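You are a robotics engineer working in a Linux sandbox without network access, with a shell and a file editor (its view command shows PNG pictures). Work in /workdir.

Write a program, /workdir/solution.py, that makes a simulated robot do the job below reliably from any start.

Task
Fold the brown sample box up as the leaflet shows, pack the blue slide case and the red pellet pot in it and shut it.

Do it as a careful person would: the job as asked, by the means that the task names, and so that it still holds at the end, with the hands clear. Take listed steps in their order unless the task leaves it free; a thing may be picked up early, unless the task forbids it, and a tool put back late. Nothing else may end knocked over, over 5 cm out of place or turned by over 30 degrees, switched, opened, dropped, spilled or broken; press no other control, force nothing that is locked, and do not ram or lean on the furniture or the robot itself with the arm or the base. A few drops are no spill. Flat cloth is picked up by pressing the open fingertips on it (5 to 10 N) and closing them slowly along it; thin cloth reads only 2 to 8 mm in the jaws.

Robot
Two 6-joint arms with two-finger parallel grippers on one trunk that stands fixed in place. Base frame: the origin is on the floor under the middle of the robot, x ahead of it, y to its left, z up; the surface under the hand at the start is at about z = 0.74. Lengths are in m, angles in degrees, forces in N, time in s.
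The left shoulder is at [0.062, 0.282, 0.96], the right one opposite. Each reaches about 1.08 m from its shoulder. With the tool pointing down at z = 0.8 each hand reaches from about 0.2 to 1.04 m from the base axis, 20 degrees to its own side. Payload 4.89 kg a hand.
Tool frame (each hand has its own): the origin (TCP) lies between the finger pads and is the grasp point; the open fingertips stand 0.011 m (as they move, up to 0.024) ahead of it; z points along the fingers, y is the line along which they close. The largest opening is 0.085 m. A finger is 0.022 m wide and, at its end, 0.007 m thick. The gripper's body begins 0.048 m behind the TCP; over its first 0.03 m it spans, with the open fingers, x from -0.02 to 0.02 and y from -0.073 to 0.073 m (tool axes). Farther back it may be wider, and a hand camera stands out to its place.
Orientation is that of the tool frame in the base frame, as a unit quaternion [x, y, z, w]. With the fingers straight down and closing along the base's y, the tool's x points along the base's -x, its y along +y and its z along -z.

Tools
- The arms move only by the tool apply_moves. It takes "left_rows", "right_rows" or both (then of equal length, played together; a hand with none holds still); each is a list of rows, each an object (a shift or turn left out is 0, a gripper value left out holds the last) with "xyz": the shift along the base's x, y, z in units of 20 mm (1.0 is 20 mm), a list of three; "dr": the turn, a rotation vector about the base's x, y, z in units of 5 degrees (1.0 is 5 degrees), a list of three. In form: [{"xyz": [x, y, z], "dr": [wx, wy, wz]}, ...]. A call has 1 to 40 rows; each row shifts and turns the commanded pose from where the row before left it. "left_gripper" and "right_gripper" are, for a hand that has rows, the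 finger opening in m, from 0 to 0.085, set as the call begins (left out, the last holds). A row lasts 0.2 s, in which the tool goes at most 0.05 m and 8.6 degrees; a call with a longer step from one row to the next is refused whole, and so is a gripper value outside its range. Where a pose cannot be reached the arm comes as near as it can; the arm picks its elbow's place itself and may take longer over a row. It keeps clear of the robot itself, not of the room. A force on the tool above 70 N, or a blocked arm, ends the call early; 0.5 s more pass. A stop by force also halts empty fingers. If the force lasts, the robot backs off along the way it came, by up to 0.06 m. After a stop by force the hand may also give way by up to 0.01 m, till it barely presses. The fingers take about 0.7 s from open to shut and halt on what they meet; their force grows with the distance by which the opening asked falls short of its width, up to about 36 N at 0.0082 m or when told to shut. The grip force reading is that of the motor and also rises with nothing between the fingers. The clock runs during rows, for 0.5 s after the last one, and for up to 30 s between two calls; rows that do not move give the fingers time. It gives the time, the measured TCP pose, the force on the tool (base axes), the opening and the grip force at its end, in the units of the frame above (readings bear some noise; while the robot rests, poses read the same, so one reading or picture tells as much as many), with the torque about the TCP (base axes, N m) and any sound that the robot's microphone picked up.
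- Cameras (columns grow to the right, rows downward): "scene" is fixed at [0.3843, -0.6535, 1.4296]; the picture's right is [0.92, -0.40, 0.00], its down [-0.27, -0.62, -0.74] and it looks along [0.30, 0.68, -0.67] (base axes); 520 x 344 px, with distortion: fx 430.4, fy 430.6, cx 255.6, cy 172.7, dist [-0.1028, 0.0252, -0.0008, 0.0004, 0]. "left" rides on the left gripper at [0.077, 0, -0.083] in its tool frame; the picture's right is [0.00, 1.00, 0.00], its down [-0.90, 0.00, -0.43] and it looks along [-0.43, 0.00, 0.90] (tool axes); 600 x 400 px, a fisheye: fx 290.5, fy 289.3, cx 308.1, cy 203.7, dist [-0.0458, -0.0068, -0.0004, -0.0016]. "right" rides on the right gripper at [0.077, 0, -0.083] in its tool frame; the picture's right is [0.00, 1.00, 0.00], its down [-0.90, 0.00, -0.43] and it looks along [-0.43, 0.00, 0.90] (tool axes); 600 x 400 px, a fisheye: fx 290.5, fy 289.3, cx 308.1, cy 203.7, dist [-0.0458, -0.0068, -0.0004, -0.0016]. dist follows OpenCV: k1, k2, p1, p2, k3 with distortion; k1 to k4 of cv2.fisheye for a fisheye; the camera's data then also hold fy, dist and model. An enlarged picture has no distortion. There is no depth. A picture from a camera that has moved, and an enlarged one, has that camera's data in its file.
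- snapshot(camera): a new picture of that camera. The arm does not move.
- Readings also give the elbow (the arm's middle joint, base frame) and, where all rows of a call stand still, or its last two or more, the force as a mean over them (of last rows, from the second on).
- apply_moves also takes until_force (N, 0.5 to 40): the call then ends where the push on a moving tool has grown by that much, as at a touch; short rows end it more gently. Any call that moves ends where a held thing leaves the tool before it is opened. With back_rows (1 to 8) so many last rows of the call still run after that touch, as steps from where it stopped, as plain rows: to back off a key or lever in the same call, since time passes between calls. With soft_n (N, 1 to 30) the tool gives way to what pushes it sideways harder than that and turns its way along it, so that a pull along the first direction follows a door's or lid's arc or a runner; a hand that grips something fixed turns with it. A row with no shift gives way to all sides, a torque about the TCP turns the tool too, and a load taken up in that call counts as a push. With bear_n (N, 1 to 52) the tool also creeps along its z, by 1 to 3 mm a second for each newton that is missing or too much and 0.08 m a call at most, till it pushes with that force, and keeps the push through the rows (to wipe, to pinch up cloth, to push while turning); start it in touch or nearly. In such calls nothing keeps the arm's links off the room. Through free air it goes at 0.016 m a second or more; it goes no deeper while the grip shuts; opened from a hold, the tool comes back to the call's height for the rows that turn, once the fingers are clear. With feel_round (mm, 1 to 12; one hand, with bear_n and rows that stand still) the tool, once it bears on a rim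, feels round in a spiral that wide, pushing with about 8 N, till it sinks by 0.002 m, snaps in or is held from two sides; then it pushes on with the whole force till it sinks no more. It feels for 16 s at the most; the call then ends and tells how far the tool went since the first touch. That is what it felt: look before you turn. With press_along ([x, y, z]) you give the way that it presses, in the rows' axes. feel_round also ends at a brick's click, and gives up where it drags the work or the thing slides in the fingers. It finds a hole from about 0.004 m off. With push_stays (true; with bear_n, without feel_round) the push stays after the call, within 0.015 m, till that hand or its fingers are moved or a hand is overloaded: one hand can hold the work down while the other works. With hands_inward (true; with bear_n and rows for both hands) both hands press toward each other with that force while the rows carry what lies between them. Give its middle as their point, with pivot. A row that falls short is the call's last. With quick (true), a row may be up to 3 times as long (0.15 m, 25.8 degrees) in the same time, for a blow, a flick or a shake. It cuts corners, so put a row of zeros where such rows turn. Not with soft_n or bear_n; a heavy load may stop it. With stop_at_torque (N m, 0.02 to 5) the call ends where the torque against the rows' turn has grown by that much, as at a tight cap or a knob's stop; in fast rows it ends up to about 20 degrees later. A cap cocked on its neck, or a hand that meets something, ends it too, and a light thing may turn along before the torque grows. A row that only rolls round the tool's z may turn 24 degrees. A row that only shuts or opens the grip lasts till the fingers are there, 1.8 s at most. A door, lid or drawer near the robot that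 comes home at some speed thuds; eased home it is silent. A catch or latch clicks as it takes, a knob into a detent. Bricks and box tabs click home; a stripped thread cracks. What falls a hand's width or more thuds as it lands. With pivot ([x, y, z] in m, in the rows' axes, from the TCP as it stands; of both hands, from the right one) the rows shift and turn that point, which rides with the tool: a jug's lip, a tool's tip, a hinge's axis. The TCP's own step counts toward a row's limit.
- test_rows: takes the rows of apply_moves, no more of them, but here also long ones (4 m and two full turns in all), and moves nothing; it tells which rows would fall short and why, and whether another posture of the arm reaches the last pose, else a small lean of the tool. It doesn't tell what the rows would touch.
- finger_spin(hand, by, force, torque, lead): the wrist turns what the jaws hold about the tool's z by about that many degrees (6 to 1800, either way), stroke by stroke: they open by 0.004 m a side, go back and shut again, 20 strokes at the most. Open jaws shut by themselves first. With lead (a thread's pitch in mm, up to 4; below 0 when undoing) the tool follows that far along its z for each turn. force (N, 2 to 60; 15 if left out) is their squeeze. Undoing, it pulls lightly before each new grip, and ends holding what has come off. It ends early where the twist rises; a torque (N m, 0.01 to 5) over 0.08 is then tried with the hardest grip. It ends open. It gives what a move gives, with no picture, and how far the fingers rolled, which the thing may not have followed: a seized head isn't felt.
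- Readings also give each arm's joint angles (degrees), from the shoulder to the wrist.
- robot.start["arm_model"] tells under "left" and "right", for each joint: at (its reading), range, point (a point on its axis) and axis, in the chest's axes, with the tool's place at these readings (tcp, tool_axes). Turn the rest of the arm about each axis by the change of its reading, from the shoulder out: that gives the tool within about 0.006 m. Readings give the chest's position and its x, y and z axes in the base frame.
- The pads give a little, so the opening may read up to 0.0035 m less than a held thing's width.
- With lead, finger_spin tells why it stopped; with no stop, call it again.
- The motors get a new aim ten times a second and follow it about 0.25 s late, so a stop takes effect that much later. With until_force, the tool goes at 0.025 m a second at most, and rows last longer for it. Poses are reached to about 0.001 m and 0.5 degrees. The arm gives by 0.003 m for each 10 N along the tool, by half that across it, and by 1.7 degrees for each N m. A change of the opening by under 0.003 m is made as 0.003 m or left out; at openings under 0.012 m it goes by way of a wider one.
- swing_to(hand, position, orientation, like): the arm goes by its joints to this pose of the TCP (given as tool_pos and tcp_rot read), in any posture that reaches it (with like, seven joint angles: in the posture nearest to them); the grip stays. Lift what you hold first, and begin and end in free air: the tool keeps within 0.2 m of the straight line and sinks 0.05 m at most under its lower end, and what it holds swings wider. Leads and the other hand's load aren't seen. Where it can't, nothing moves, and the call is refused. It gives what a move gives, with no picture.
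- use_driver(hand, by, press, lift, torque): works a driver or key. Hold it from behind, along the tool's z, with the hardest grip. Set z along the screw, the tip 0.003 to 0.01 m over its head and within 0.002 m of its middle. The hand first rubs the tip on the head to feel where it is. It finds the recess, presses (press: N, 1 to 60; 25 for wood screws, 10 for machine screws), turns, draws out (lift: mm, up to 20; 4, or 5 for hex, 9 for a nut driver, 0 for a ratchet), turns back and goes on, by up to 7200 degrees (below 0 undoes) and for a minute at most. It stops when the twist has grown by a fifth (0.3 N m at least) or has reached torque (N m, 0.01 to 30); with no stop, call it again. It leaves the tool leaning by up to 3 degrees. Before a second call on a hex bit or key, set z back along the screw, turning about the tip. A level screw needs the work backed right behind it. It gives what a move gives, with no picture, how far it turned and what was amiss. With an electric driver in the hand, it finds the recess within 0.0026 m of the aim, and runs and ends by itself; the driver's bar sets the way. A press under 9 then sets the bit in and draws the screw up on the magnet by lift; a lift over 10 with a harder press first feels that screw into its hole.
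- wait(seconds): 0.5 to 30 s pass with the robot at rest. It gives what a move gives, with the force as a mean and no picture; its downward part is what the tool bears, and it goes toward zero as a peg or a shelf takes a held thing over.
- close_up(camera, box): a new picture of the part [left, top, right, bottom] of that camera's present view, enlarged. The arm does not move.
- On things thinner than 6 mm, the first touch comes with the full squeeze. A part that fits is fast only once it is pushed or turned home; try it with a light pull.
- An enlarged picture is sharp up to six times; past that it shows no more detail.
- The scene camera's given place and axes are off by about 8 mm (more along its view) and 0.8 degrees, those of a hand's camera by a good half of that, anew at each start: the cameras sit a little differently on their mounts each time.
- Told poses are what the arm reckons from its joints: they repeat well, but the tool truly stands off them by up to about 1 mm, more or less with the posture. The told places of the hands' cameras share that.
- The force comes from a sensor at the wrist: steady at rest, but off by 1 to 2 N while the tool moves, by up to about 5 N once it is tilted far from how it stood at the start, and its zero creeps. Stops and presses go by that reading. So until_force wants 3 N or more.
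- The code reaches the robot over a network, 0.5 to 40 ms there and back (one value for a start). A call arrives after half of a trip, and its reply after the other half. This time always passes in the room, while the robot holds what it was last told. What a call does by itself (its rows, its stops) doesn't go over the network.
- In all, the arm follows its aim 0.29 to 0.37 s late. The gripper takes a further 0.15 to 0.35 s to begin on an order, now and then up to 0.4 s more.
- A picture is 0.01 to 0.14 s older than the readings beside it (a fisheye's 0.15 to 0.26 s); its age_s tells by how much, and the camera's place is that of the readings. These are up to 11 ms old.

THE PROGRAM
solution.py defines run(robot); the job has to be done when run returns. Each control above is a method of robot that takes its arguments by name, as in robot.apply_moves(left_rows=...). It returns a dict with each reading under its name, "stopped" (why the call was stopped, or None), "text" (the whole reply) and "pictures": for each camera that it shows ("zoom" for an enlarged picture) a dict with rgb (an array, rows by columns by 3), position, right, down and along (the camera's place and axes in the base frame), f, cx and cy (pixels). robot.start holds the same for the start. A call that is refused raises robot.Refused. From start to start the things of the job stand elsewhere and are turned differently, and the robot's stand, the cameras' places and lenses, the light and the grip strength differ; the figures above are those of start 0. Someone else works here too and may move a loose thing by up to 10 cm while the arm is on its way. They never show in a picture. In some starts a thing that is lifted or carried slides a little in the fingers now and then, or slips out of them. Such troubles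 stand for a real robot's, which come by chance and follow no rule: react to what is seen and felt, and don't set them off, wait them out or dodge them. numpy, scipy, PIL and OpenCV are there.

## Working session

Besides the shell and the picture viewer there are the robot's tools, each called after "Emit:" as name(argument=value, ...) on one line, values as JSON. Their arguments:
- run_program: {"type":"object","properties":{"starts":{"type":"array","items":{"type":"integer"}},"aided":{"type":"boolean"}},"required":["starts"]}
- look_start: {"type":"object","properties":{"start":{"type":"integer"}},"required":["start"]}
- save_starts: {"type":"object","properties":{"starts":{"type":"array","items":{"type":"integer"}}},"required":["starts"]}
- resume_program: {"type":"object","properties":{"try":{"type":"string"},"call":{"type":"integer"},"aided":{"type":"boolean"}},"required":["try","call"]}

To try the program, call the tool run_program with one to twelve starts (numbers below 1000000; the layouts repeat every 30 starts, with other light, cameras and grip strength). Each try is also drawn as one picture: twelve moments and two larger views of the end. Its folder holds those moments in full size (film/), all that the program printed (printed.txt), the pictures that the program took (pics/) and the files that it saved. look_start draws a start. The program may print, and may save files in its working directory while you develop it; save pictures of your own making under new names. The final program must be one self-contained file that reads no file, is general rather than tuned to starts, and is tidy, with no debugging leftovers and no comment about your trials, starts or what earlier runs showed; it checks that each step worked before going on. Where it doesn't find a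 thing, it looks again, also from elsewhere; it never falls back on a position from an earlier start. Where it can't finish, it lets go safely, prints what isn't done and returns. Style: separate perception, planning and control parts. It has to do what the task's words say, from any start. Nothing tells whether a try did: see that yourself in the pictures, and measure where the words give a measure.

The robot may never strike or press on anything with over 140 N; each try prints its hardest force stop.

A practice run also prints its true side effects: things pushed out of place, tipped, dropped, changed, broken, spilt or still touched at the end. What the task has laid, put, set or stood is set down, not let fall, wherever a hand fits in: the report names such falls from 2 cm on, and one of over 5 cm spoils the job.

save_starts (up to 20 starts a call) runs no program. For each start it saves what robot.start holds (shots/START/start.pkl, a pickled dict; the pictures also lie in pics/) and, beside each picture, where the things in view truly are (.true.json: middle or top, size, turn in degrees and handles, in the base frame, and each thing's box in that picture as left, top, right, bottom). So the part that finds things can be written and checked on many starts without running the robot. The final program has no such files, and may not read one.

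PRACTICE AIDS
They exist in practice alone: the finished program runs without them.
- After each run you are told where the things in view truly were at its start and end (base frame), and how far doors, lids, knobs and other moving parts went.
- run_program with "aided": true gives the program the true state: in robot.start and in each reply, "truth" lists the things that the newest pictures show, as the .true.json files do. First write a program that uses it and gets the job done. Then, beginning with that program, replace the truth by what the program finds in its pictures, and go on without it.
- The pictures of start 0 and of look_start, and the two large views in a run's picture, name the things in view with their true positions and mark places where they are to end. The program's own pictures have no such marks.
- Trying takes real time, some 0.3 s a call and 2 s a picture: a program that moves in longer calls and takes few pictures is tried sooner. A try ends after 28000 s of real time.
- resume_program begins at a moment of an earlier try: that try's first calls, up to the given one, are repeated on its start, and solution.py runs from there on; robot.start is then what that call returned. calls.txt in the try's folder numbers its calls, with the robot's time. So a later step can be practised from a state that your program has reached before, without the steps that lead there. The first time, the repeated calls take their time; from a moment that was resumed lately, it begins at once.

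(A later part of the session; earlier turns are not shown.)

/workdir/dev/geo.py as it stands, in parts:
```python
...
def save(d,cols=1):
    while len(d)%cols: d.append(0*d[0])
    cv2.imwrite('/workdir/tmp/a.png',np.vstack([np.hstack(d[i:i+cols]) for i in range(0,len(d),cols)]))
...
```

Emit:
run_program(starts=[20,21,22,23,24])

```text
start 20: the program ran to its end; ended at 663 s after 314 calls; force stops 0; side effects: none; picture: runs/067_start20/film.png
truly, at the start (base frame, m): brown sample box middle [0.547, 0.04, 0.741], turned -2.0 degrees; blue slide case middle [0.563, -0.295, 0.753], turned -177.0 degrees; brown sample box inside top [0.548, 0.042, 0.743], turned -2.0 degrees; red pellet pot middle [0.563, -0.22, 0.753], turned 169.0 degrees; grey sample tray middle [0.563, -0.255, 0.744], turned 179.0 degrees; brown sample box back wall middle [0.55, 0.127, 0.741], turned to -0.0 degrees (shut 90.0, open 0.0); brown sample box lid middle [0.552, 0.209, 0.741], turned to 0.0 degrees (shut 90.0, open 0.0); brown sample box right back ear middle [0.662, 0.123, 0.741], turned to 0.0 degrees (shut 90.0, open 0.0); brown sample box left back ear middle [0.438, 0.13, 0.741], turned to 0.0 degrees (shut 90.0, open 0.0); brown sample box right side middle [0.66, 0.037, 0.741], turned to 0.0 degrees (shut 90.0, open 0.0); brown sample box left side middle [0.435, 0.043, 0.741], turned to 0.0 degrees (shut 90.0, open 0.0); brown sample box right lid wing middle [0.655, 0.209, 0.741], turned to 0.0 degrees (shut 90.0, open 0.0); brown sample box left lid wing middle [0.45, 0.215, 0.741], turned to 0.0 degrees (shut 90.0, open 0.0); brown sample box front wall middle [0.545, -0.047, 0.741], turned to -0.0 degrees (shut 90.0, open 0.0); brown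 sample box inner wall middle [0.544, -0.095, 0.741], turned to 0.0 degrees (shut 90.0, open 0.0); brown sample box wall top middle [0.544, -0.071, 0.741], turned to -0.0 degrees (shut 90.0, open 0.0)
truly, at the end (base frame, m): brown sample box inside top [0.52, 0.099, 0.743], turned -1.0 degrees; brown sample box wall top middle [0.519, 0.033, 0.783], turned to 90.0 degrees (shut 90.0, open 0.0); brown sample box front wall middle [0.519, 0.03, 0.762], turned to 89.3 degrees (shut 90.0, open 0.0); brown sample box back wall middle [0.521, 0.164, 0.762], turned to 88.7 degrees (shut 90.0, open 0.0); brown sample box inner wall middle [0.519, 0.037, 0.762], turned to 89.0 degrees (shut 90.0, open 0.0); brown sample box lid middle [0.52, 0.103, 0.78], turned to 93.5 degrees (shut 90.0, open 0.0); brown sample box left lid wing middle [0.433, 0.102, 0.765], turned to 89.9 degrees (shut 90.0, open 0.0); brown sample box right side middle [0.612, 0.096, 0.762], turned to 89.3 degrees (shut 90.0, open 0.0); brown sample box left side middle [0.428, 0.098, 0.762], turned to 90.2 degrees (shut 90.0, open 0.0); grey sample tray middle [0.563, -0.255, 0.744], turned 179.0 degrees; sample box leaflet middle [0.94, -0.036, 0.873], turned -73.0 degrees
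truly, parts that move: brown sample box back wall turns from 90 (shut) to 0 (open) degrees: -0 at the start, -0.1 to 90.6 on the way, 88.7 at the end; brown sample box lid turns from 90 (shut) to 0 (open) degrees: 0 at the start, 0 to 93.5 on the way, 93.5 at the end; brown sample box right back ear turns from 90 (shut) to 0 (open) degrees: 0 at the start, 0 to 158.7 on the way, 89.4 at the end; brown sample box left back ear turns from 90 (shut) to 0 (open) degrees: 0 at the start, 0 to 159.6 on the way, 89.4 at the end; brown sample box right side turns from 90 (shut) to 0 (open) degrees: 0 at the start, 0 to 134 on the way, 89.3 at the end; brown sample box left side turns from 90 (shut) to 0 (open) degrees: 0 at the start, 0 to 133.8 on the way, 90.2 at the end; brown sample box right lid wing turns from 90 (shut) to 0 (open) degrees: 0 at the start, 0 to 172 on the way, 89.8 at the end; brown sample box left lid wing turns from 90 (shut) to 0 (open) degrees: 0 at the start, 0 to 172 on the way, 89.9 at the end
The box is folded, packed and shut.

start 21: the program ran to its end; ended at 588 s after 293 calls; force stops 0; side effects: none; picture: runs/067_start21/film.png
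truly, at the start (base frame, m): brown sample box middle [0.572, 0.142, 0.741], turned -55.0 degrees; blue slide case middle [0.54, -0.199, 0.753], turned -146.0 degrees; brown sample box inside top [0.574, 0.143, 0.743], turned -55.0 degrees; red pellet pot middle [0.503, -0.134, 0.753], turned -160.0 degrees; brown sample box left lid wing middle [0.655, 0.324, 0.741], turned to 0.0 degrees (shut 90.0, open 0.0); brown sample box left back ear middle [0.58, 0.283, 0.741], turned to 0.0 degrees (shut 90.0, open 0.0); grey sample tray middle [0.521, -0.164, 0.744], turned -150.0 degrees; brown sample box lid middle [0.711, 0.239, 0.741], turned to 0.0 degrees (shut 90.0, open 0.0); brown sample box left side middle [0.508, 0.234, 0.741], turned to 0.0 degrees (shut 90.0, open 0.0); brown sample box back wall middle [0.644, 0.192, 0.741], turned to -0.0 degrees (shut 90.0, open 0.0); brown sample box lid flap middle [0.775, 0.283, 0.741], turned to 0.0 degrees (shut 90.0, open 0.0); brown sample box right front ear middle [0.563, 0.0, 0.741], turned to -0.0 degrees (shut 90.0, open 0.0); brown sample box left front ear middle [0.435, 0.183, 0.741], turned to -0.0 degrees (shut 90.0, open 0.0); brown sample box right lid wing middle [0.772, 0.156, 0.741], turned to 0.0 degrees (shut 90.0, open 0.0); brown sample box right back ear middle [0.707, 0.1, 0.741], turned to 0.0 degrees (shut 90.0, open 0.0); brown sample box right side middle [0.636, 0.05, 0.741], turned to 0.0 degrees (shut 90.0, open 0.0)
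truly, at the end (base frame, m): brown sample box inside top [0.52, 0.099, 0.743], turned 0.0 degrees; brown sample box wall top middle [0.52, 0.034, 0.783], turned to 88.9 degrees (shut 90.0, open 0.0); brown sample box front wall middle [0.52, 0.031, 0.762], turned to 89.3 degrees (shut 90.0, open 0.0); brown sample box back wall middle [0.52, 0.165, 0.762], turned to 88.6 degrees (shut 90.0, open 0.0); brown sample box inner wall middle [0.52, 0.038, 0.763], turned to 90.1 degrees (shut 90.0, open 0.0); brown sample box lid flap middle [0.52, 0.042, 0.762], turned to 86.5 degrees (shut 90.0, open 0.0); brown sample box lid middle [0.52, 0.104, 0.78], turned to 93.3 degrees (shut 90.0, open 0.0); brown sample box right side middle [0.612, 0.098, 0.762], turned to 89.3 degrees (shut 90.0, open 0.0); brown sample box left side middle [0.429, 0.098, 0.762], turned to 89.7 degrees (shut 90.0, open 0.0); grey sample tray middle [0.521, -0.164, 0.744], turned -150.0 degrees
truly, parts that move: brown sample box left lid wing turns from 90 (shut) to 0 (open) degrees: 0 at the start, 0 to 172 on the way, 89.5 at the end; brown sample box left back ear turns from 90 (shut) to 0 (open) degrees: 0 at the start, -1.1 to 159.9 on the way, 89.4 at the end; brown sample box lid turns from 90 (shut) to 0 (open) degrees: 0 at the start, 0 to 93.3 on the way, 93.3 at the end; brown sample box left side turns from 90 (shut) to 0 (open) degrees: 0 at the start, 0 to 134.9 on the way, 89.7 at the end; brown sample box back wall turns from 90 (shut) to 0 (open) degrees: -0 at the start, -0.1 to 90.6 on the way, 88.6 at the end; brown sample box lid flap turns from 90 (shut) to 0 (open) degrees: 0 at the start, 0 to 124 on the way, 86.5 at the end; brown sample box right front ear turns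 from 90 (shut) to 0 (open) degrees: -0 at the start, -0 to 160.3 on the way, 89.5 at the end; brown sample box left front ear turns from 90 (shut) to 0 (open) degrees: -0 at the start, -1.1 to 158 on the way, 89.5 at the end
The box is folded, packed and shut.

start 22: the program ran to its end; ended at 676 s after 317 calls; force stops 0; side effects: none; picture: runs/067_start22/film.png
truly, at the start (base frame, m): brown sample box middle [0.44, 0.196, 0.741], turned 6.0 degrees; blue slide case middle [0.451, -0.027, 0.753], turned 2.0 degrees; brown sample box inside top [0.44, 0.197, 0.743], turned 6.0 degrees; red pellet pot middle [0.448, -0.102, 0.753], turned -12.0 degrees; brown sample box right back ear middle [0.543, 0.293, 0.741], turned to 0.0 degrees (shut 90.0, open 0.0); brown sample box right lid wing middle [0.525, 0.377, 0.741], turned to 0.0 degrees (shut 90.0, open 0.0); brown sample box back wall middle [0.432, 0.282, 0.741], turned to -0.0 degrees (shut 90.0, open 0.0); brown sample box right side middle [0.552, 0.207, 0.741], turned to 0.0 degrees (shut 90.0, open 0.0); grey sample tray middle [0.45, -0.067, 0.744], turned -2.0 degrees; brown sample box lid middle [0.423, 0.364, 0.741], turned to 0.0 degrees (shut 90.0, open 0.0); brown sample box lid flap middle [0.416, 0.441, 0.741], turned to 0.0 degrees (shut 90.0, open 0.0); brown sample box right front ear middle [0.561, 0.118, 0.741], turned to -0.0 degrees (shut 90.0, open 0.0); yellow lens cloth middle [0.63, -0.382, 0.762], its own corners [[0.596, -0.302, 0.741], [0.586, -0.374, 0.758], [0.646, -0.515, 0.741], [0.599, -0.399, 0.768]], 18% lying open; brown sample box left back ear middle [0.32, 0.271, 0.741], turned to 0.0 degrees (shut 90.0, open 0.0); brown sample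 box left lid wing middle [0.321, 0.356, 0.741], turned to 0.0 degrees (shut 90.0, open 0.0); brown sample box front wall middle [0.449, 0.109, 0.741], turned to -0.0 degrees (shut 90.0, open 0.0)
truly, at the end (base frame, m): brown sample box inside top [0.52, 0.129, 0.743], turned 0.0 degrees; brown sample box wall top middle [0.519, 0.064, 0.783], turned to 89.3 degrees (shut 90.0, open 0.0); brown sample box front wall middle [0.519, 0.061, 0.762], turned to 89.3 degrees (shut 90.0, open 0.0); brown sample box back wall middle [0.52, 0.194, 0.762], turned to 89.2 degrees (shut 90.0, open 0.0); brown sample box inner wall middle [0.52, 0.068, 0.762], turned to 89.7 degrees (shut 90.0, open 0.0); brown sample box lid flap middle [0.52, 0.072, 0.762], turned to 87.2 degrees (shut 90.0, open 0.0); brown sample box lid middle [0.52, 0.133, 0.78], turned to 92.8 degrees (shut 90.0, open 0.0); brown sample box left lid wing middle [0.433, 0.132, 0.765], turned to 89.9 degrees (shut 90.0, open 0.0); brown sample box right side middle [0.612, 0.127, 0.762], turned to 89.2 degrees (shut 90.0, open 0.0); grey sample tray middle [0.45, -0.067, 0.744], turned -2.0 degrees; brown sample box left side middle [0.428, 0.128, 0.762], turned to 90.1 degrees (shut 90.0, open 0.0); sample box leaflet middle [0.869, 0.104, 0.873], turned -85.0 degrees
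truly, parts that move: brown sample box right back ear turns from 90 (shut) to 0 (open) degrees: 0 at the start, 0 to 160.3 on the way, 89.5 at the end; brown sample box right lid wing turns from 90 (shut) to 0 (open) degrees: 0 at the start, 0 to 172 on the way, 89.5 at the end; brown sample box back wall turns from 90 (shut) to 0 (open) degrees: -0 at the start, -0.2 to 90.6 on the way, 89.2 at the end; brown sample box right side turns from 90 (shut) to 0 (open) degrees: 0 at the start, 0 to 132 on the way, 89.2 at the end; brown sample box lid turns from 90 (shut) to 0 (open) degrees: 0 at the start, 0 to 92.8 on the way, 92.8 at the end; brown sample box lid flap turns from 90 (shut) to 0 (open) degrees: 0 at the start, 0 to 127.3 on the way, 87.2 at the end; brown sample box right front ear turns from 90 (shut) to 0 (open) degrees: -0 at the start, -0 to 162.4 on the way, 89.5 at the end; brown sample box left back ear turns from 90 (shut) to 0 (open) degrees: 0 at the start, -1.4 to 159.9 on the way, 89.5 at the end
The box is folded, packed and shut.

start 23: the program ran to its end; ended at 623 s after 308 calls; force stops 0; side effects: none; picture: runs/067_start23/film.png
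truly, at the start (base frame, m): brown sample box middle [0.46, 0.195, 0.741], turned -89.0 degrees; blue slide case middle [0.441, -0.088, 0.753], turned -72.0 degrees; brown sample box inside top [0.462, 0.195, 0.743], turned -89.0 degrees; red pellet pot middle [0.368, -0.106, 0.753], turned -86.0 degrees; grey sample tray middle [0.402, -0.098, 0.744], turned -76.0 degrees; brown sample box right back ear middle [0.549, 0.085, 0.741], turned to 0.0 degrees (shut 90.0, open 0.0); brown sample box left lid wing middle [0.63, 0.3, 0.741], turned to 0.0 degrees (shut 90.0, open 0.0); brown sample box left back ear middle [0.544, 0.308, 0.741], turned to 0.0 degrees (shut 90.0, open 0.0); brown sample box right side middle [0.462, 0.083, 0.741], turned to 0.0 degrees (shut 90.0, open 0.0); brown sample box right lid wing middle [0.634, 0.096, 0.741], turned to 0.0 degrees (shut 90.0, open 0.0); yellow lens cloth middle [0.63, -0.382, 0.762], its own corners [[0.596, -0.302, 0.741], [0.586, -0.374, 0.758], [0.646, -0.515, 0.741], [0.599, -0.399, 0.768]], 18% lying open; brown sample box left side middle [0.458, 0.307, 0.741], turned to 0.0 degrees (shut 90.0, open 0.0); brown sample box right front ear middle [0.373, 0.081, 0.741], turned to -0.0 degrees (shut 90.0, open 0.0); brown sample box lid middle [0.629, 0.198, 0.741], turned to -0.0 degrees (shut 90.0, open 0.0); brown sample box back wall middle [0.547, 0.196, 0.741], turned to -0.0 degrees (shut 90.0, open 0.0); sample box leaflet middle [0.879, -0.002, 0.873], turned -83.0 degrees
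truly, at the end (base frame, m): brown sample box inside top [0.522, 0.095, 0.743], turned 0.0 degrees; brown sample box wall top middle [0.522, 0.029, 0.783], turned to 90.1 degrees (shut 90.0, open 0.0); brown sample box front wall middle [0.522, 0.026, 0.762], turned to 89.3 degrees (shut 90.0, open 0.0); brown sample box inner wall middle [0.522, 0.033, 0.762], turned to 89.0 degrees (shut 90.0, open 0.0); brown sample box back wall middle [0.522, 0.16, 0.762], turned to 87.4 degrees (shut 90.0, open 0.0); brown sample box lid flap middle [0.522, 0.038, 0.762], turned to 84.9 degrees (shut 90.0, open 0.0); brown sample box lid middle [0.522, 0.1, 0.78], turned to 94.6 degrees (shut 90.0, open 0.0); brown sample box left lid wing middle [0.435, 0.097, 0.765], turned to 89.5 degrees (shut 90.0, open 0.0); brown sample box right side middle [0.614, 0.093, 0.762], turned to 89.4 degrees (shut 90.0, open 0.0); brown sample box left side middle [0.43, 0.093, 0.762], turned to 89.8 degrees (shut 90.0, open 0.0); grey sample tray middle [0.402, -0.098, 0.744], turned -76.0 degrees; sample box leaflet middle [0.879, -0.002, 0.873], turned -83.0 degrees; yellow lens cloth middle [0.63, -0.382, 0.762], its own corners [[0.596, -0.302, 0.741], [0.586, -0.374, 0.758], [0.646, -0.515, 0.741], [0.599, -0.399, 0.768]], 18% lying open
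truly, parts that move: brown sample box right back ear turns from 90 (shut) to 0 (open) degrees: 0 at the start, 0 to 161 on the way, 89.3 at the end; brown sample box left lid wing turns from 90 (shut) to 0 (open) degrees: 0 at the start, 0 to 172 on the way, 89.5 at the end; brown sample box left back ear turns from 90 (shut) to 0 (open) degrees: 0 at the start, -1 to 158.4 on the way, 89.3 at the end; brown sample box right side turns from 90 (shut) to 0 (open) degrees: 0 at the start, 0 to 133.5 on the way, 89.4 at the end; brown sample box right lid wing turns from 90 (shut) to 0 (open) degrees: 0 at the start, 0 to 172 on the way, 89.4 at the end; brown sample box left side turns from 90 (shut) to 0 (open) degrees: 0 at the start, 0 to 134.7 on the way, 89.8 at the end; brown sample box right front ear turns from 90 (shut) to 0 (open) degrees: -0 at the start, -0 to 161.3 on the way, 89.5 at the end; brown sample box lid turns from 90 (shut) to 0 (open) degrees: -0 at the start, -0 to 94.6 on the way, 94.6 at the end
The box is folded, packed and shut.

start 24: the program ran to its end; ended at 641 s after 315 calls; force stops 0; side effects: none; picture: runs/067_start24/film.png
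truly, at the start (base frame, m): brown sample box middle [0.604, 0.221, 0.741], turned 29.0 degrees; blue slide case middle [0.67, -0.114, 0.753], turned -24.0 degrees; brown sample box inside top [0.603, 0.223, 0.743], turned 29.0 degrees; red pellet pot middle [0.634, -0.181, 0.753], turned -38.0 degrees; brown sample box lid middle [0.52, 0.369, 0.741], turned to 0.0 degrees (shut 90.0, open 0.0); brown sample box right lid wing middle [0.608, 0.421, 0.741], turned to 0.0 degrees (shut 90.0, open 0.0); brown sample box back wall middle [0.561, 0.297, 0.741], turned to -0.0 degrees (shut 90.0, open 0.0); brown sample box right back ear middle [0.658, 0.352, 0.741], turned to 0.0 degrees (shut 90.0, open 0.0); brown sample box lid flap middle [0.482, 0.436, 0.741], turned to 0.0 degrees (shut 90.0, open 0.0); brown sample box right side middle [0.701, 0.277, 0.741], turned to 0.0 degrees (shut 90.0, open 0.0); brown sample box left lid wing middle [0.43, 0.321, 0.741], turned to 0.0 degrees (shut 90.0, open 0.0); brown sample box left back ear middle [0.464, 0.242, 0.741], turned to 0.0 degrees (shut 90.0, open 0.0); brown sample box left side middle [0.506, 0.166, 0.741], turned to 0.0 degrees (shut 90.0, open 0.0); brown sample box front wall middle [0.646, 0.145, 0.741], turned to -0.0 degrees (shut 90.0, open 0.0); brown sample box right front ear middle [0.745, 0.199, 0.741], turned to -0.0 degrees (shut 90.0, open 0.0); brown sample box wall top middle [0.658, 0.125, 0.741], turned to -0.0 degrees (shut 90.0, open 0.0)
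truly, at the end (base frame, m): brown sample box inside top [0.521, 0.101, 0.743], turned 0.0 degrees; brown sample box wall top middle [0.521, 0.035, 0.783], turned to 89.6 degrees (shut 90.0, open 0.0); brown sample box front wall middle [0.521, 0.032, 0.762], turned to 89.3 degrees (shut 90.0, open 0.0); brown sample box back wall middle [0.52, 0.166, 0.762], turned to 88.8 degrees (shut 90.0, open 0.0); brown sample box inner wall middle [0.521, 0.039, 0.762], turned to 89.4 degrees (shut 90.0, open 0.0); brown sample box lid flap middle [0.521, 0.043, 0.763], turned to 87.1 degrees (shut 90.0, open 0.0); brown sample box lid middle [0.521, 0.105, 0.781], turned to 92.8 degrees (shut 90.0, open 0.0); brown sample box left lid wing middle [0.433, 0.102, 0.765], turned to 89.1 degrees (shut 90.0, open 0.0); brown sample box left side middle [0.429, 0.099, 0.762], turned to 89.3 degrees (shut 90.0, open 0.0); brown sample box right side middle [0.612, 0.099, 0.762], turned to 89.2 degrees (shut 90.0, open 0.0); grey sample tray middle [0.651, -0.15, 0.744], turned -28.0 degrees
truly, parts that move: brown sample box lid turns from 90 (shut) to 0 (open) degrees: 0 at the start, 0 to 92.8 on the way, 92.8 at the end; brown sample box right lid wing turns from 90 (shut) to 0 (open) degrees: 0 at the start, 0 to 172 on the way, 88.9 at the end; brown sample box back wall turns from 90 (shut) to 0 (open) degrees: -0 at the start, -0.1 to 90.6 on the way, 88.8 at the end; brown sample box right back ear turns from 90 (shut) to 0 (open) degrees: 0 at the start, -1 to 157.2 on the way, 89.4 at the end; brown sample box lid flap turns from 90 (shut) to 0 (open) degrees: 0 at the start, 0 to 126.2 on the way, 87.1 at the end; brown sample box right side turns from 90 (shut)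 to 0 (open) degrees: 0 at the start, 0 to 134.7 on the way, 89.2 at the end; brown sample box left lid wing turns from 90 (shut) to 0 (open) degrees: 0 at the start, 0 to 172 on the way, 89.1 at the end; brown sample box left back ear turns from 90 (shut) to 0 (open) degrees: 0 at the start, -0.1 to 162.8 on the way, 89.4 at the end
The box is folded, packed and shut.
```

```bash
cd /workdir; md5sum solution.py tmp/solution_final_a.py; ls runs | tail -6
```

```text
bece1275dfb8ce5e1031075d5f1c8589  solution.py
bece1275dfb8ce5e1031075d5f1c8589  tmp/solution_final_a.py
066_start35
067_start20
067_start21
067_start22
067_start23
067_start24
```

Emit:
run_program(starts=[25,26,27,28,29])

```text
start 25: the program ran to its end; ended at 602 s after 295 calls; force stops 0; side effects: none; picture: runs/068_start25/film.png
truly, at the start (base frame, m): brown sample box middle [0.563, 0.067, 0.741], turned -101.0 degrees; blue slide case middle [0.643, -0.178, 0.753], turned 17.0 degrees; brown sample box inside top [0.565, 0.066, 0.743], turned -101.0 degrees; red pellet pot middle [0.661, -0.251, 0.753], turned 3.0 degrees; grey sample tray middle [0.653, -0.217, 0.744], turned 13.0 degrees; yellow lens cloth middle [0.73, -0.532, 0.762], its own corners [[0.696, -0.451, 0.741], [0.687, -0.524, 0.758], [0.746, -0.665, 0.741], [0.699, -0.548, 0.768]], 18% lying open; brown sample box left side middle [0.585, 0.177, 0.741], turned to 0.0 degrees (shut 90.0, open 0.0); brown sample box left back ear middle [0.67, 0.159, 0.741], turned to 0.0 degrees (shut 90.0, open 0.0); brown sample box left front ear middle [0.498, 0.194, 0.741], turned to -0.0 degrees (shut 90.0, open 0.0); brown sample box back wall middle [0.648, 0.049, 0.741], turned to -0.0 degrees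 (shut 90.0, open 0.0); brown sample box left lid wing middle [0.752, 0.133, 0.741], turned to 0.0 degrees (shut 90.0, open 0.0); brown sample box front wall middle [0.477, 0.084, 0.741], turned to -0.0 degrees (shut 90.0, open 0.0); brown sample box wall top middle [0.454, 0.089, 0.741], turned to -0.0 degrees (shut 90.0, open 0.0); brown sample box inner wall middle [0.431, 0.094, 0.741], turned to 0.0 degrees (shut 90.0, open 0.0); brown sample box lid middle [0.729, 0.033, 0.741], turned to -0.0 degrees (shut 90.0, open 0.0); brown sample box right lid wing middle [0.711, -0.068, 0.741], turned to 0.0 degrees (shut 90.0, open 0.0)
truly, at the end (base frame, m): brown sample box inside top [0.52, 0.1, 0.743], turned -1.0 degrees; brown sample box wall top middle [0.519, 0.035, 0.783], turned to 90.1 degrees (shut 90.0, open 0.0); brown sample box front wall middle [0.519, 0.032, 0.762], turned to 89.3 degrees (shut 90.0, open 0.0); brown sample box back wall middle [0.521, 0.166, 0.762], turned to 88.3 degrees (shut 90.0, open 0.0); brown sample box inner wall middle [0.519, 0.039, 0.762], turned to 88.9 degrees (shut 90.0, open 0.0); brown sample box lid flap middle [0.519, 0.043, 0.762], turned to 86.2 degrees (shut 90.0, open 0.0); brown sample box lid middle [0.52, 0.105, 0.781], turned to 93.6 degrees (shut 90.0, open 0.0); brown sample box left lid wing middle [0.433, 0.104, 0.765], turned to 89.5 degrees (shut 90.0, open 0.0); brown sample box left side middle [0.428, 0.1, 0.762], turned to 89.9 degrees (shut 90.0, open 0.0); brown sample box right side middle [0.612, 0.098, 0.762], turned to 89.3 degrees (shut 90.0, open 0.0); grey sample tray middle [0.653, -0.217, 0.744], turned 13.0 degrees
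truly, parts that move: brown sample box left side turns from 90 (shut) to 0 (open) degrees: 0 at the start, 0 to 132.9 on the way, 89.9 at the end; brown sample box left back ear turns from 90 (shut) to 0 (open) degrees: 0 at the start, 0 to 160.9 on the way, 89.4 at the end; brown sample box left front ear turns from 90 (shut) to 0 (open) degrees: -0 at the start, -0 to 162.9 on the way, 89.5 at the end; brown sample box back wall turns from 90 (shut) to 0 (open) degrees: -0 at the start, -0.1 to 90.6 on the way, 88.3 at the end; brown sample box left lid wing turns from 90 (shut) to 0 (open) degrees: 0 at the start, 0 to 172 on the way, 89.5 at the end; brown sample box front wall turns from 90 (shut) to 0 (open) degrees: -0 at the start, -0 to 91.7 on the way, 89.3 at the end; brown sample box wall top turns from 90 (shut) to 0 (open) degrees: -0 at the start, -0 to 98.6 on the way, 90.1 at the end; brown sample box inner wall turns from 90 (shut) to 0 (open) degrees: 0 at the start, 0 to 108.4 on the way, 88.9 at the end
The box is folded, packed and shut.

start 26: the program ran to its end; ended at 645 s after 318 calls; force stops 0; side effects: none; picture: runs/068_start26/film.png
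truly, at the start (base frame, m): brown sample box middle [0.537, 0.234, 0.742], turned -126.0 degrees; blue slide case middle [0.478, -0.122, 0.753], turned -127.0 degrees; brown sample box inside top [0.539, 0.233, 0.743], turned -126.0 degrees; red pellet pot middle [0.421, -0.072, 0.753], turned -141.0 degrees; brown sample box left front ear middle [0.53, 0.376, 0.741], turned to 0.0 degrees (shut 90.0, open 0.0); brown sample box left side middle [0.603, 0.325, 0.742], turned to -0.0 degrees (shut 90.0, open 0.0); grey sample tray middle [0.448, -0.095, 0.744], turned -131.0 degrees; brown sample box front wall middle [0.466, 0.284, 0.741], turned to 0.0 degrees (shut 90.0, open 0.0); brown sample box wall top middle [0.447, 0.298, 0.741], turned to -0.0 degrees (shut 90.0, open 0.0); brown sample box inner wall middle [0.428, 0.312, 0.741], turned to -0.0 degrees (shut 90.0, open 0.0); brown sample box left back ear middle [0.673, 0.274, 0.742], turned to 0.0 degrees (shut 90.0, open 0.0); brown sample box right lid wing middle [0.617, 0.05, 0.742], turned to 0.0 degrees (shut 90.0, open 0.0); brown sample box right back ear middle [0.542, 0.092, 0.742], turned to 0.0 degrees (shut 90.0, open 0.0); brown sample box back wall middle [0.608, 0.183, 0.742], turned to -0.0 degrees (shut 90.0, open 0.0); yellow lens cloth middle [0.63, -0.382, 0.762], its own corners [[0.596, -0.302, 0.741], [0.586, -0.374, 0.758], [0.646, -0.515, 0.741], [0.599, -0.399, 0.768]], 18% lying open; brown sample box right front ear middle [0.4, 0.194, 0.741], turned to 0.0 degrees (shut 90.0, open 0.0)
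truly, at the end (base frame, m): brown sample box inside top [0.52, 0.119, 0.743], turned 0.0 degrees; brown sample box wall top middle [0.52, 0.054, 0.783], turned to 88.7 degrees (shut 90.0, open 0.0); brown sample box front wall middle [0.52, 0.05, 0.762], turned to 89.3 degrees (shut 90.0, open 0.0); brown sample box back wall middle [0.52, 0.184, 0.762], turned to 88.9 degrees (shut 90.0, open 0.0); brown sample box inner wall middle [0.52, 0.058, 0.763], turned to 90.3 degrees (shut 90.0, open 0.0); brown sample box lid flap middle [0.52, 0.061, 0.762], turned to 86.6 degrees (shut 90.0, open 0.0); brown sample box lid middle [0.52, 0.123, 0.78], turned to 93.3 degrees (shut 90.0, open 0.0); brown sample box left lid wing middle [0.433, 0.121, 0.765], turned to 88.8 degrees (shut 90.0, open 0.0); brown sample box left side middle [0.428, 0.117, 0.762], turned to 89.5 degrees (shut 90.0, open 0.0); brown sample box right side middle [0.612, 0.118, 0.762], turned to 89.3 degrees (shut 90.0, open 0.0); grey sample tray middle [0.448, -0.095, 0.744], turned -131.0 degrees; sample box leaflet middle [0.877, -0.085, 0.873], turned -90.0 degrees
truly, parts that move: brown sample box left front ear turns from 90 (shut) to 0 (open) degrees: 0 at the start, -0.2 to 157 on the way, 89.5 at the end; brown sample box left side turns from 90 (shut) to 0 (open) degrees: -0 at the start, -0 to 134.2 on the way, 89.5 at the end; brown sample box front wall turns from 90 (shut) to 0 (open) degrees: 0 at the start, 0 to 91.5 on the way, 89.3 at the end; brown sample box wall top turns from 90 (shut) to 0 (open) degrees: -0 at the start, -0 to 98.6 on the way, 88.7 at the end; brown sample box inner wall turns from 90 (shut) to 0 (open) degrees: -0 at the start, -0 to 108.3 on the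 way, 90.3 at the end; brown sample box left back ear turns from 90 (shut) to 0 (open) degrees: 0 at the start, -0.2 to 160 on the way, 89.4 at the end; brown sample box right lid wing turns from 90 (shut) to 0 (open) degrees: 0 at the start, 0 to 172 on the way, 89 at the end; brown sample box right back ear turns from 90 (shut) to 0 (open) degrees: 0 at the start, 0 to 156.3 on the way, 89.4 at the end
The box is folded, packed and shut.

start 27: the program ran to its end; ended at 629 s after 311 calls; force stops 0; side effects: none; picture: runs/068_start27/film.png
truly, at the start (base frame, m): brown sample box middle [0.559, 0.176, 0.741], turned -17.0 degrees; blue slide case middle [0.593, -0.156, 0.753], turned -171.0 degrees; brown sample box inside top [0.56, 0.178, 0.743], turned -17.0 degrees; red pellet pot middle [0.587, -0.081, 0.753], turned 175.0 degrees; brown sample box lid flap middle [0.631, 0.412, 0.741], turned to 0.0 degrees (shut 90.0, open 0.0); brown sample box lid middle [0.608, 0.338, 0.741], turned to 0.0 degrees (shut 90.0, open 0.0); brown sample box right lid wing middle [0.707, 0.311, 0.741], turned to 0.0 degrees (shut 90.0, open 0.0); brown sample box back wall middle [0.584, 0.26, 0.741], turned to -0.0 degrees (shut 90.0, open 0.0); brown sample box left lid wing middle [0.511, 0.37, 0.741], turned to 0.0 degrees (shut 90.0, open 0.0); brown sample box right back ear middle [0.691, 0.226, 0.741], turned to 0.0 degrees (shut 90.0, open 0.0); brown sample box left back ear middle [0.477, 0.291, 0.741], turned to 0.0 degrees (shut 90.0, open 0.0); grey sample tray middle [0.59, -0.116, 0.744], turned -175.0 degrees; brown sample box right side middle [0.666, 0.144, 0.741], turned to 0.0 degrees (shut 90.0, open 0.0); brown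 sample box left side middle [0.452, 0.208, 0.741], turned to 0.0 degrees (shut 90.0, open 0.0); yellow lens cloth middle [0.68, -0.382, 0.762], its own corners [[0.646, -0.301, 0.741], [0.637, -0.374, 0.758], [0.696, -0.515, 0.741], [0.649, -0.398, 0.768]], 18% lying open; brown sample box inner wall middle [0.52, 0.047, 0.741], turned to 0.0 degrees (shut 90.0, open 0.0)
truly, at the end (base frame, m): brown sample box inside top [0.52, 0.097, 0.743], turned 0.0 degrees; brown sample box wall top middle [0.52, 0.031, 0.783], turned to 86.5 degrees (shut 90.0, open 0.0); brown sample box front wall middle [0.52, 0.028, 0.762], turned to 89.3 degrees (shut 90.0, open 0.0); brown sample box back wall middle [0.521, 0.162, 0.762], turned to 88.6 degrees (shut 90.0, open 0.0); brown sample box inner wall middle [0.52, 0.035, 0.763], turned to 92.5 degrees (shut 90.0, open 0.0); brown sample box lid flap middle [0.52, 0.039, 0.763], turned to 87.2 degrees (shut 90.0, open 0.0); brown sample box lid middle [0.52, 0.101, 0.781], turned to 92.7 degrees (shut 90.0, open 0.0); brown sample box left side middle [0.429, 0.096, 0.762], turned to 89.8 degrees (shut 90.0, open 0.0); brown sample box right side middle [0.612, 0.094, 0.762], turned to 89.1 degrees (shut 90.0, open 0.0); grey sample tray middle [0.59, -0.116, 0.744], turned -175.0 degrees; sample box leaflet middle [0.949, -0.03, 0.873], turned -105.0 degrees; yellow lens cloth middle [0.68, -0.382, 0.762], its own corners [[0.646, -0.301, 0.741], [0.637, -0.374, 0.758], [0.696, -0.515, 0.741], [0.649, -0.398, 0.768]], 18% lying open
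truly, parts that move: brown sample box lid flap turns from 90 (shut) to 0 (open) degrees: 0 at the start, 0 to 124.2 on the way, 87.2 at the end; brown sample box lid turns from 90 (shut) to 0 (open) degrees: 0 at the start, 0 to 92.7 on the way, 92.7 at the end; brown sample box right lid wing turns from 90 (shut) to 0 (open) degrees: 0 at the start, 0 to 172 on the way, 89.1 at the end; brown sample box back wall turns from 90 (shut) to 0 (open) degrees: -0 at the start, -0 to 90.6 on the way, 88.6 at the end; brown sample box left lid wing turns from 90 (shut) to 0 (open) degrees: 0 at the start, 0 to 172 on the way, 89 at the end; brown sample box right back ear turns from 90 (shut) to 0 (open) degrees: 0 at the start, 0 to 155.5 on the way, 89.4 at the end; brown sample box left back ear turns from 90 (shut) to 0 (open) degrees: 0 at the start, -0.1 to 157.7 on the way, 89.4 at the end; brown sample box right side turns from 90 (shut) to 0 (open) degrees: 0 at the start, 0 to 133 on the way, 89.1 at the end
The box is folded, packed and shut.

start 28: the program ran to its end; ended at 661 s after 317 calls; force stops 0; side effects: none; picture: runs/068_start28/film.png
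truly, at the start (base frame, m): brown sample box middle [0.584, 0.285, 0.741], turned -13.0 degrees; blue slide case middle [0.528, -0.07, 0.753], turned -9.0 degrees; brown sample box inside top [0.585, 0.286, 0.743], turned -13.0 degrees; red pellet pot middle [0.511, -0.143, 0.753], turned -23.0 degrees; brown sample box lid middle [0.624, 0.449, 0.741], turned to 0.0 degrees (shut 90.0, open 0.0); brown sample box back wall middle [0.605, 0.369, 0.741], turned to -0.0 degrees (shut 90.0, open 0.0); brown sample box right lid wing middle [0.724, 0.428, 0.741], turned to 0.0 degrees (shut 90.0, open 0.0); brown sample box lid flap middle [0.642, 0.525, 0.741], turned to 0.0 degrees (shut 90.0, open 0.0); brown sample box right back ear middle [0.713, 0.343, 0.741], turned to 0.0 degrees (shut 90.0, open 0.0); brown sample box left lid wing middle [0.525, 0.476, 0.741], turned to 0.0 degrees (shut 90.0, open 0.0); grey sample tray middle [0.519, -0.109, 0.744], turned -13.0 degrees; brown sample box left back ear middle [0.496, 0.395, 0.741], turned to 0.0 degrees (shut 90.0, open 0.0); brown sample box right side middle [0.693, 0.258, 0.741], turned to 0.0 degrees (shut 90.0, open 0.0); brown sample box left side middle [0.475, 0.311, 0.741], turned to 0.0 degrees (shut 90.0, open 0.0); brown sample box front wall middle [0.564, 0.2, 0.741], turned to -0.0 degrees (shut 90.0, open 0.0); brown sample box right front ear middle [0.672, 0.172, 0.741], turned to -0.0 degrees (shut 90.0, open 0.0)
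truly, at the end (base frame, m): brown sample box inside top [0.521, 0.101, 0.743], turned 0.0 degrees; brown sample box wall top middle [0.521, 0.036, 0.783], turned to 85.5 degrees (shut 90.0, open 0.0); brown sample box back wall middle [0.521, 0.166, 0.762], turned to 89.6 degrees (shut 90.0, open 0.0); brown sample box front wall middle [0.521, 0.032, 0.762], turned to 89.3 degrees (shut 90.0, open 0.0); brown sample box inner wall middle [0.521, 0.04, 0.763], turned to 93.5 degrees (shut 90.0, open 0.0); brown sample box lid flap middle [0.521, 0.043, 0.763], turned to 88.2 degrees (shut 90.0, open 0.0); brown sample box lid middle [0.521, 0.105, 0.781], turned to 91.9 degrees (shut 90.0, open 0.0); brown sample box left lid wing middle [0.433, 0.102, 0.766], turned to 89.5 degrees (shut 90.0, open 0.0); grey sample tray middle [0.519, -0.109, 0.744], turned -13.0 degrees; brown sample box right side middle [0.612, 0.099, 0.762], turned to 89.1 degrees (shut 90.0, open 0.0); brown sample box left side middle [0.429, 0.099, 0.762], turned to 89.4 degrees (shut 90.0, open 0.0); sample box leaflet middle [0.941, 0.047, 0.873], turned -75.0 degrees
truly, parts that move: brown sample box lid turns from 90 (shut) to 0 (open) degrees: 0 at the start, -0.1 to 91.9 on the way, 91.9 at the end; brown sample box back wall turns from 90 (shut) to 0 (open) degrees: -0 at the start, -0.3 to 90.6 on the way, 89.6 at the end; brown sample box right lid wing turns from 90 (shut) to 0 (open) degrees: 0 at the start, 0 to 172 on the way, 89 at the end; brown sample box lid flap turns from 90 (shut) to 0 (open) degrees: 0 at the start, 0 to 126.6 on the way, 88.2 at the end; brown sample box right back ear turns from 90 (shut) to 0 (open) degrees: 0 at the start, 0 to 154.8 on the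 way, 89.5 at the end; brown sample box left lid wing turns from 90 (shut) to 0 (open) degrees: 0 at the start, 0 to 172 on the way, 89.5 at the end; brown sample box left back ear turns from 90 (shut) to 0 (open) degrees: 0 at the start, -0.2 to 156.7 on the way, 89.5 at the end; brown sample box right side turns from 90 (shut) to 0 (open) degrees: 0 at the start, 0 to 134.1 on the way, 89.1 at the end
The box is folded, packed and shut.

start 29: the program ran to its end; ended at 651 s after 313 calls; force stops 0; side effects: none; picture: runs/068_start29/film.png
truly, at the start (base frame, m): brown sample box middle [0.482, 0.196, 0.741], turned -168.0 degrees; blue slide case middle [0.4, -0.228, 0.753], turned -157.0 degrees; brown sample box inside top [0.482, 0.195, 0.743], turned -168.0 degrees; red pellet pot middle [0.376, -0.157, 0.753], turned -171.0 degrees; brown sample box left front ear middle [0.573, 0.306, 0.741], turned to -0.0 degrees (shut 90.0, open 0.0); brown sample box left side middle [0.591, 0.219, 0.741], turned to 0.0 degrees (shut 90.0, open 0.0); brown sample box front wall middle [0.464, 0.282, 0.741], turned to -0.0 degrees (shut 90.0, open 0.0); brown sample box wall top middle [0.459, 0.305, 0.741], turned to -0.0 degrees (shut 90.0, open 0.0); brown sample box inner wall middle [0.454, 0.328, 0.741], turned to 0.0 degrees (shut 90.0, open 0.0); brown sample box left back ear middle [0.609, 0.134, 0.741], turned to 0.0 degrees (shut 90.0, open 0.0); yellow lens cloth middle [0.63, -0.432, 0.762], its own corners [[0.596, -0.352, 0.741], [0.586, -0.424, 0.758], [0.646, -0.565, 0.741], [0.599, -0.449, 0.768]], 18% lying open; grey sample tray middle [0.387, -0.19, 0.744], turned -161.0 degrees; brown sample box back wall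 middle [0.499, 0.111, 0.741], turned to -0.0 degrees (shut 90.0, open 0.0); brown sample box lid flap middle [0.531, -0.046, 0.741], turned to 0.0 degrees (shut 90.0, open 0.0); brown sample box left lid wing middle [0.616, 0.048, 0.741], turned to 0.0 degrees (shut 90.0, open 0.0); brown sample box right front ear middle [0.354, 0.261, 0.741], turned to -0.0 degrees (shut 90.0, open 0.0)
truly, at the end (base frame, m): brown sample box inside top [0.52, 0.101, 0.743], turned 0.0 degrees; brown sample box wall top middle [0.52, 0.036, 0.783], turned to 90.0 degrees (shut 90.0, open 0.0); brown sample box front wall middle [0.52, 0.032, 0.762], turned to 89.3 degrees (shut 90.0, open 0.0); brown sample box lid flap middle [0.52, 0.043, 0.763], turned to 87.8 degrees (shut 90.0, open 0.0); brown sample box back wall middle [0.52, 0.166, 0.762], turned to 89.1 degrees (shut 90.0, open 0.0); brown sample box inner wall middle [0.52, 0.04, 0.762], turned to 89.0 degrees (shut 90.0, open 0.0); brown sample box lid middle [0.52, 0.105, 0.781], turned to 92.2 degrees (shut 90.0, open 0.0); brown sample box left side middle [0.429, 0.099, 0.762], turned to 89.9 degrees (shut 90.0, open 0.0); brown sample box right side middle [0.612, 0.099, 0.762], turned to 89.1 degrees (shut 90.0, open 0.0); grey sample tray middle [0.387, -0.19, 0.744], turned -161.0 degrees; sample box leaflet middle [0.913, -0.008, 0.873], turned -73.0 degrees
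truly, parts that move: brown sample box left front ear turns from 90 (shut) to 0 (open) degrees: -0 at the start, -0.1 to 158.1 on the way, 89.5 at the end; brown sample box left side turns from 90 (shut) to 0 (open) degrees: 0 at the start, 0 to 134.1 on the way, 89.9 at the end; brown sample box front wall turns from 90 (shut) to 0 (open) degrees: -0 at the start, -0 to 91.5 on the way, 89.3 at the end; brown sample box wall top turns from 90 (shut) to 0 (open) degrees: -0 at the start, -0 to 98.5 on the way, 90 at the end; brown sample box inner wall turns from 90 (shut) to 0 (open) degrees: 0 at the start, 0 to 108.7 on the way, 89 at the end; brown sample box left back ear turns from 90 (shut) to 0 (open) degrees: 0 at the start, -0.1 to 160.7 on the way, 89.5 at the end; brown sample box back wall turns from 90 (shut) to 0 (open) degrees: -0 at the start, -0.2 to 90.6 on the way, 89.1 at the end; brown sample box lid flap turns from 90 (shut) to 0 (open) degrees: 0 at the start, 0 to 125.7 on the way, 87.8 at the end
The box is folded, packed and shut.
```

```bash
cd /workdir; python3 - <<'E'
import glob
from PIL import Image, ImageDraw
runs=sorted(glob.glob('runs/067_*')+glob.glob('runs/068_*'))
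W,H=300,220
o=Image.new('RGB',(5*W,4*H))
for i,d in enumerate(runs):
    fs=sorted(glob.glob(d+'/pics/*_right.png'))
    for k,f in enumerate(fs[-2:]):
        im=Image.open(f).convert('RGB').crop((150,110,470,345)).resize((W,H))
        ImageDraw.Draw(im).text((4,4),d.split('_')[1]+(' before' if k==0 else ' after'),fill=(255,255,0))
        o.paste(im,((i%5)*W,((i//5)*2+k)*H))
o.save('tmp/final_check.png')
E
cat runs/067_*/printed.txt runs/068_*/printed.txt | sort | uniq -c; md5sum solution.py runs/068_start29/solution.py runs/067_start20/solution.py
```

```text
     10 The box is folded, packed and shut.
bece1275dfb8ce5e1031075d5f1c8589  solution.py
bece1275dfb8ce5e1031075d5f1c8589  runs/068_start29/solution.py
bece1275dfb8ce5e1031075d5f1c8589  runs/067_start20/solution.py
```

View /workdir/tmp/final_check.png

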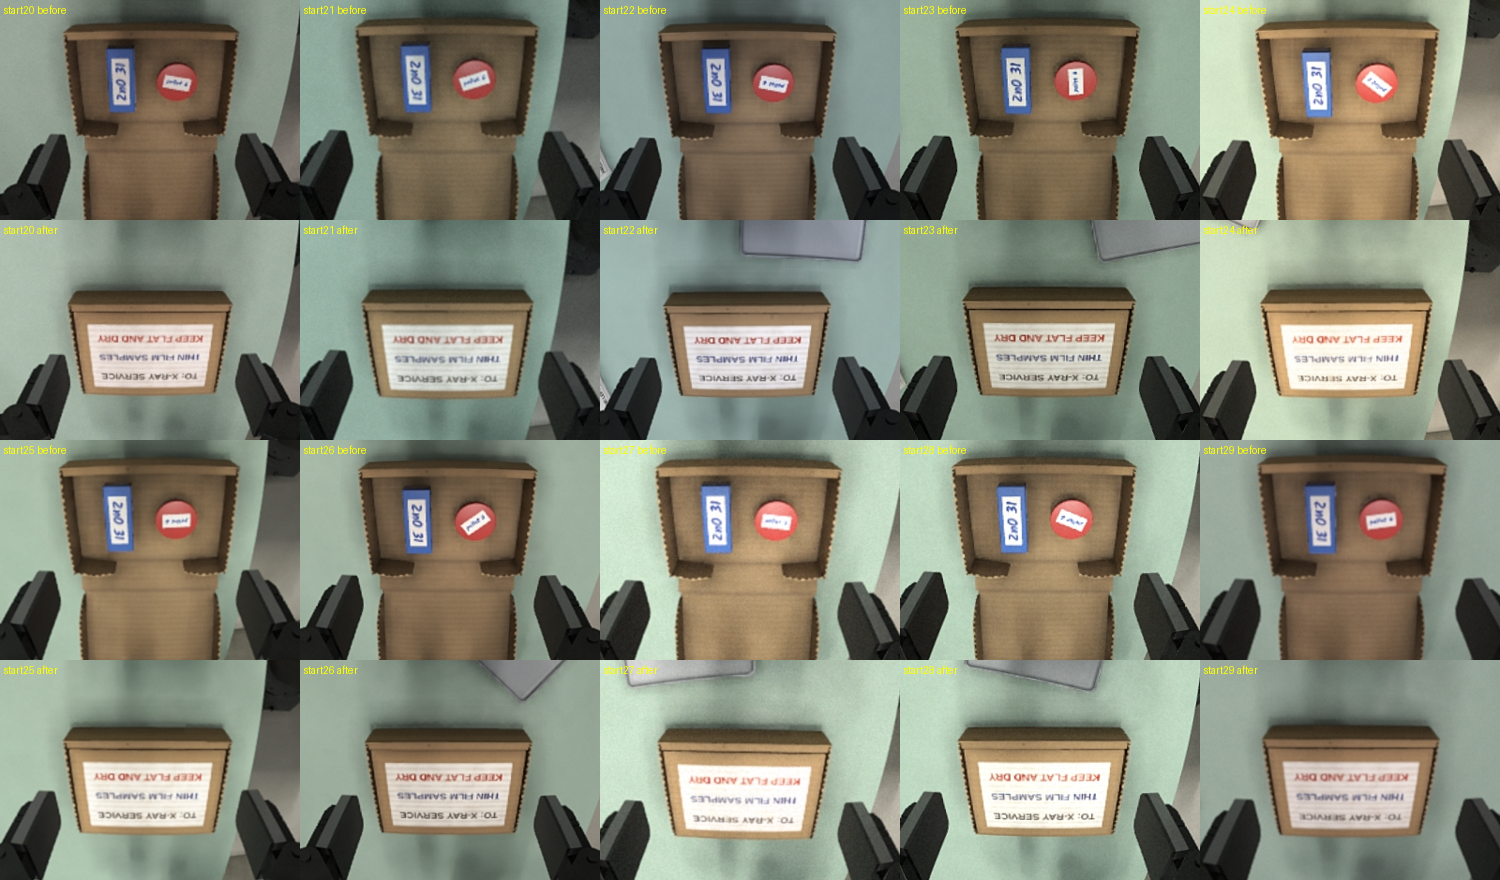

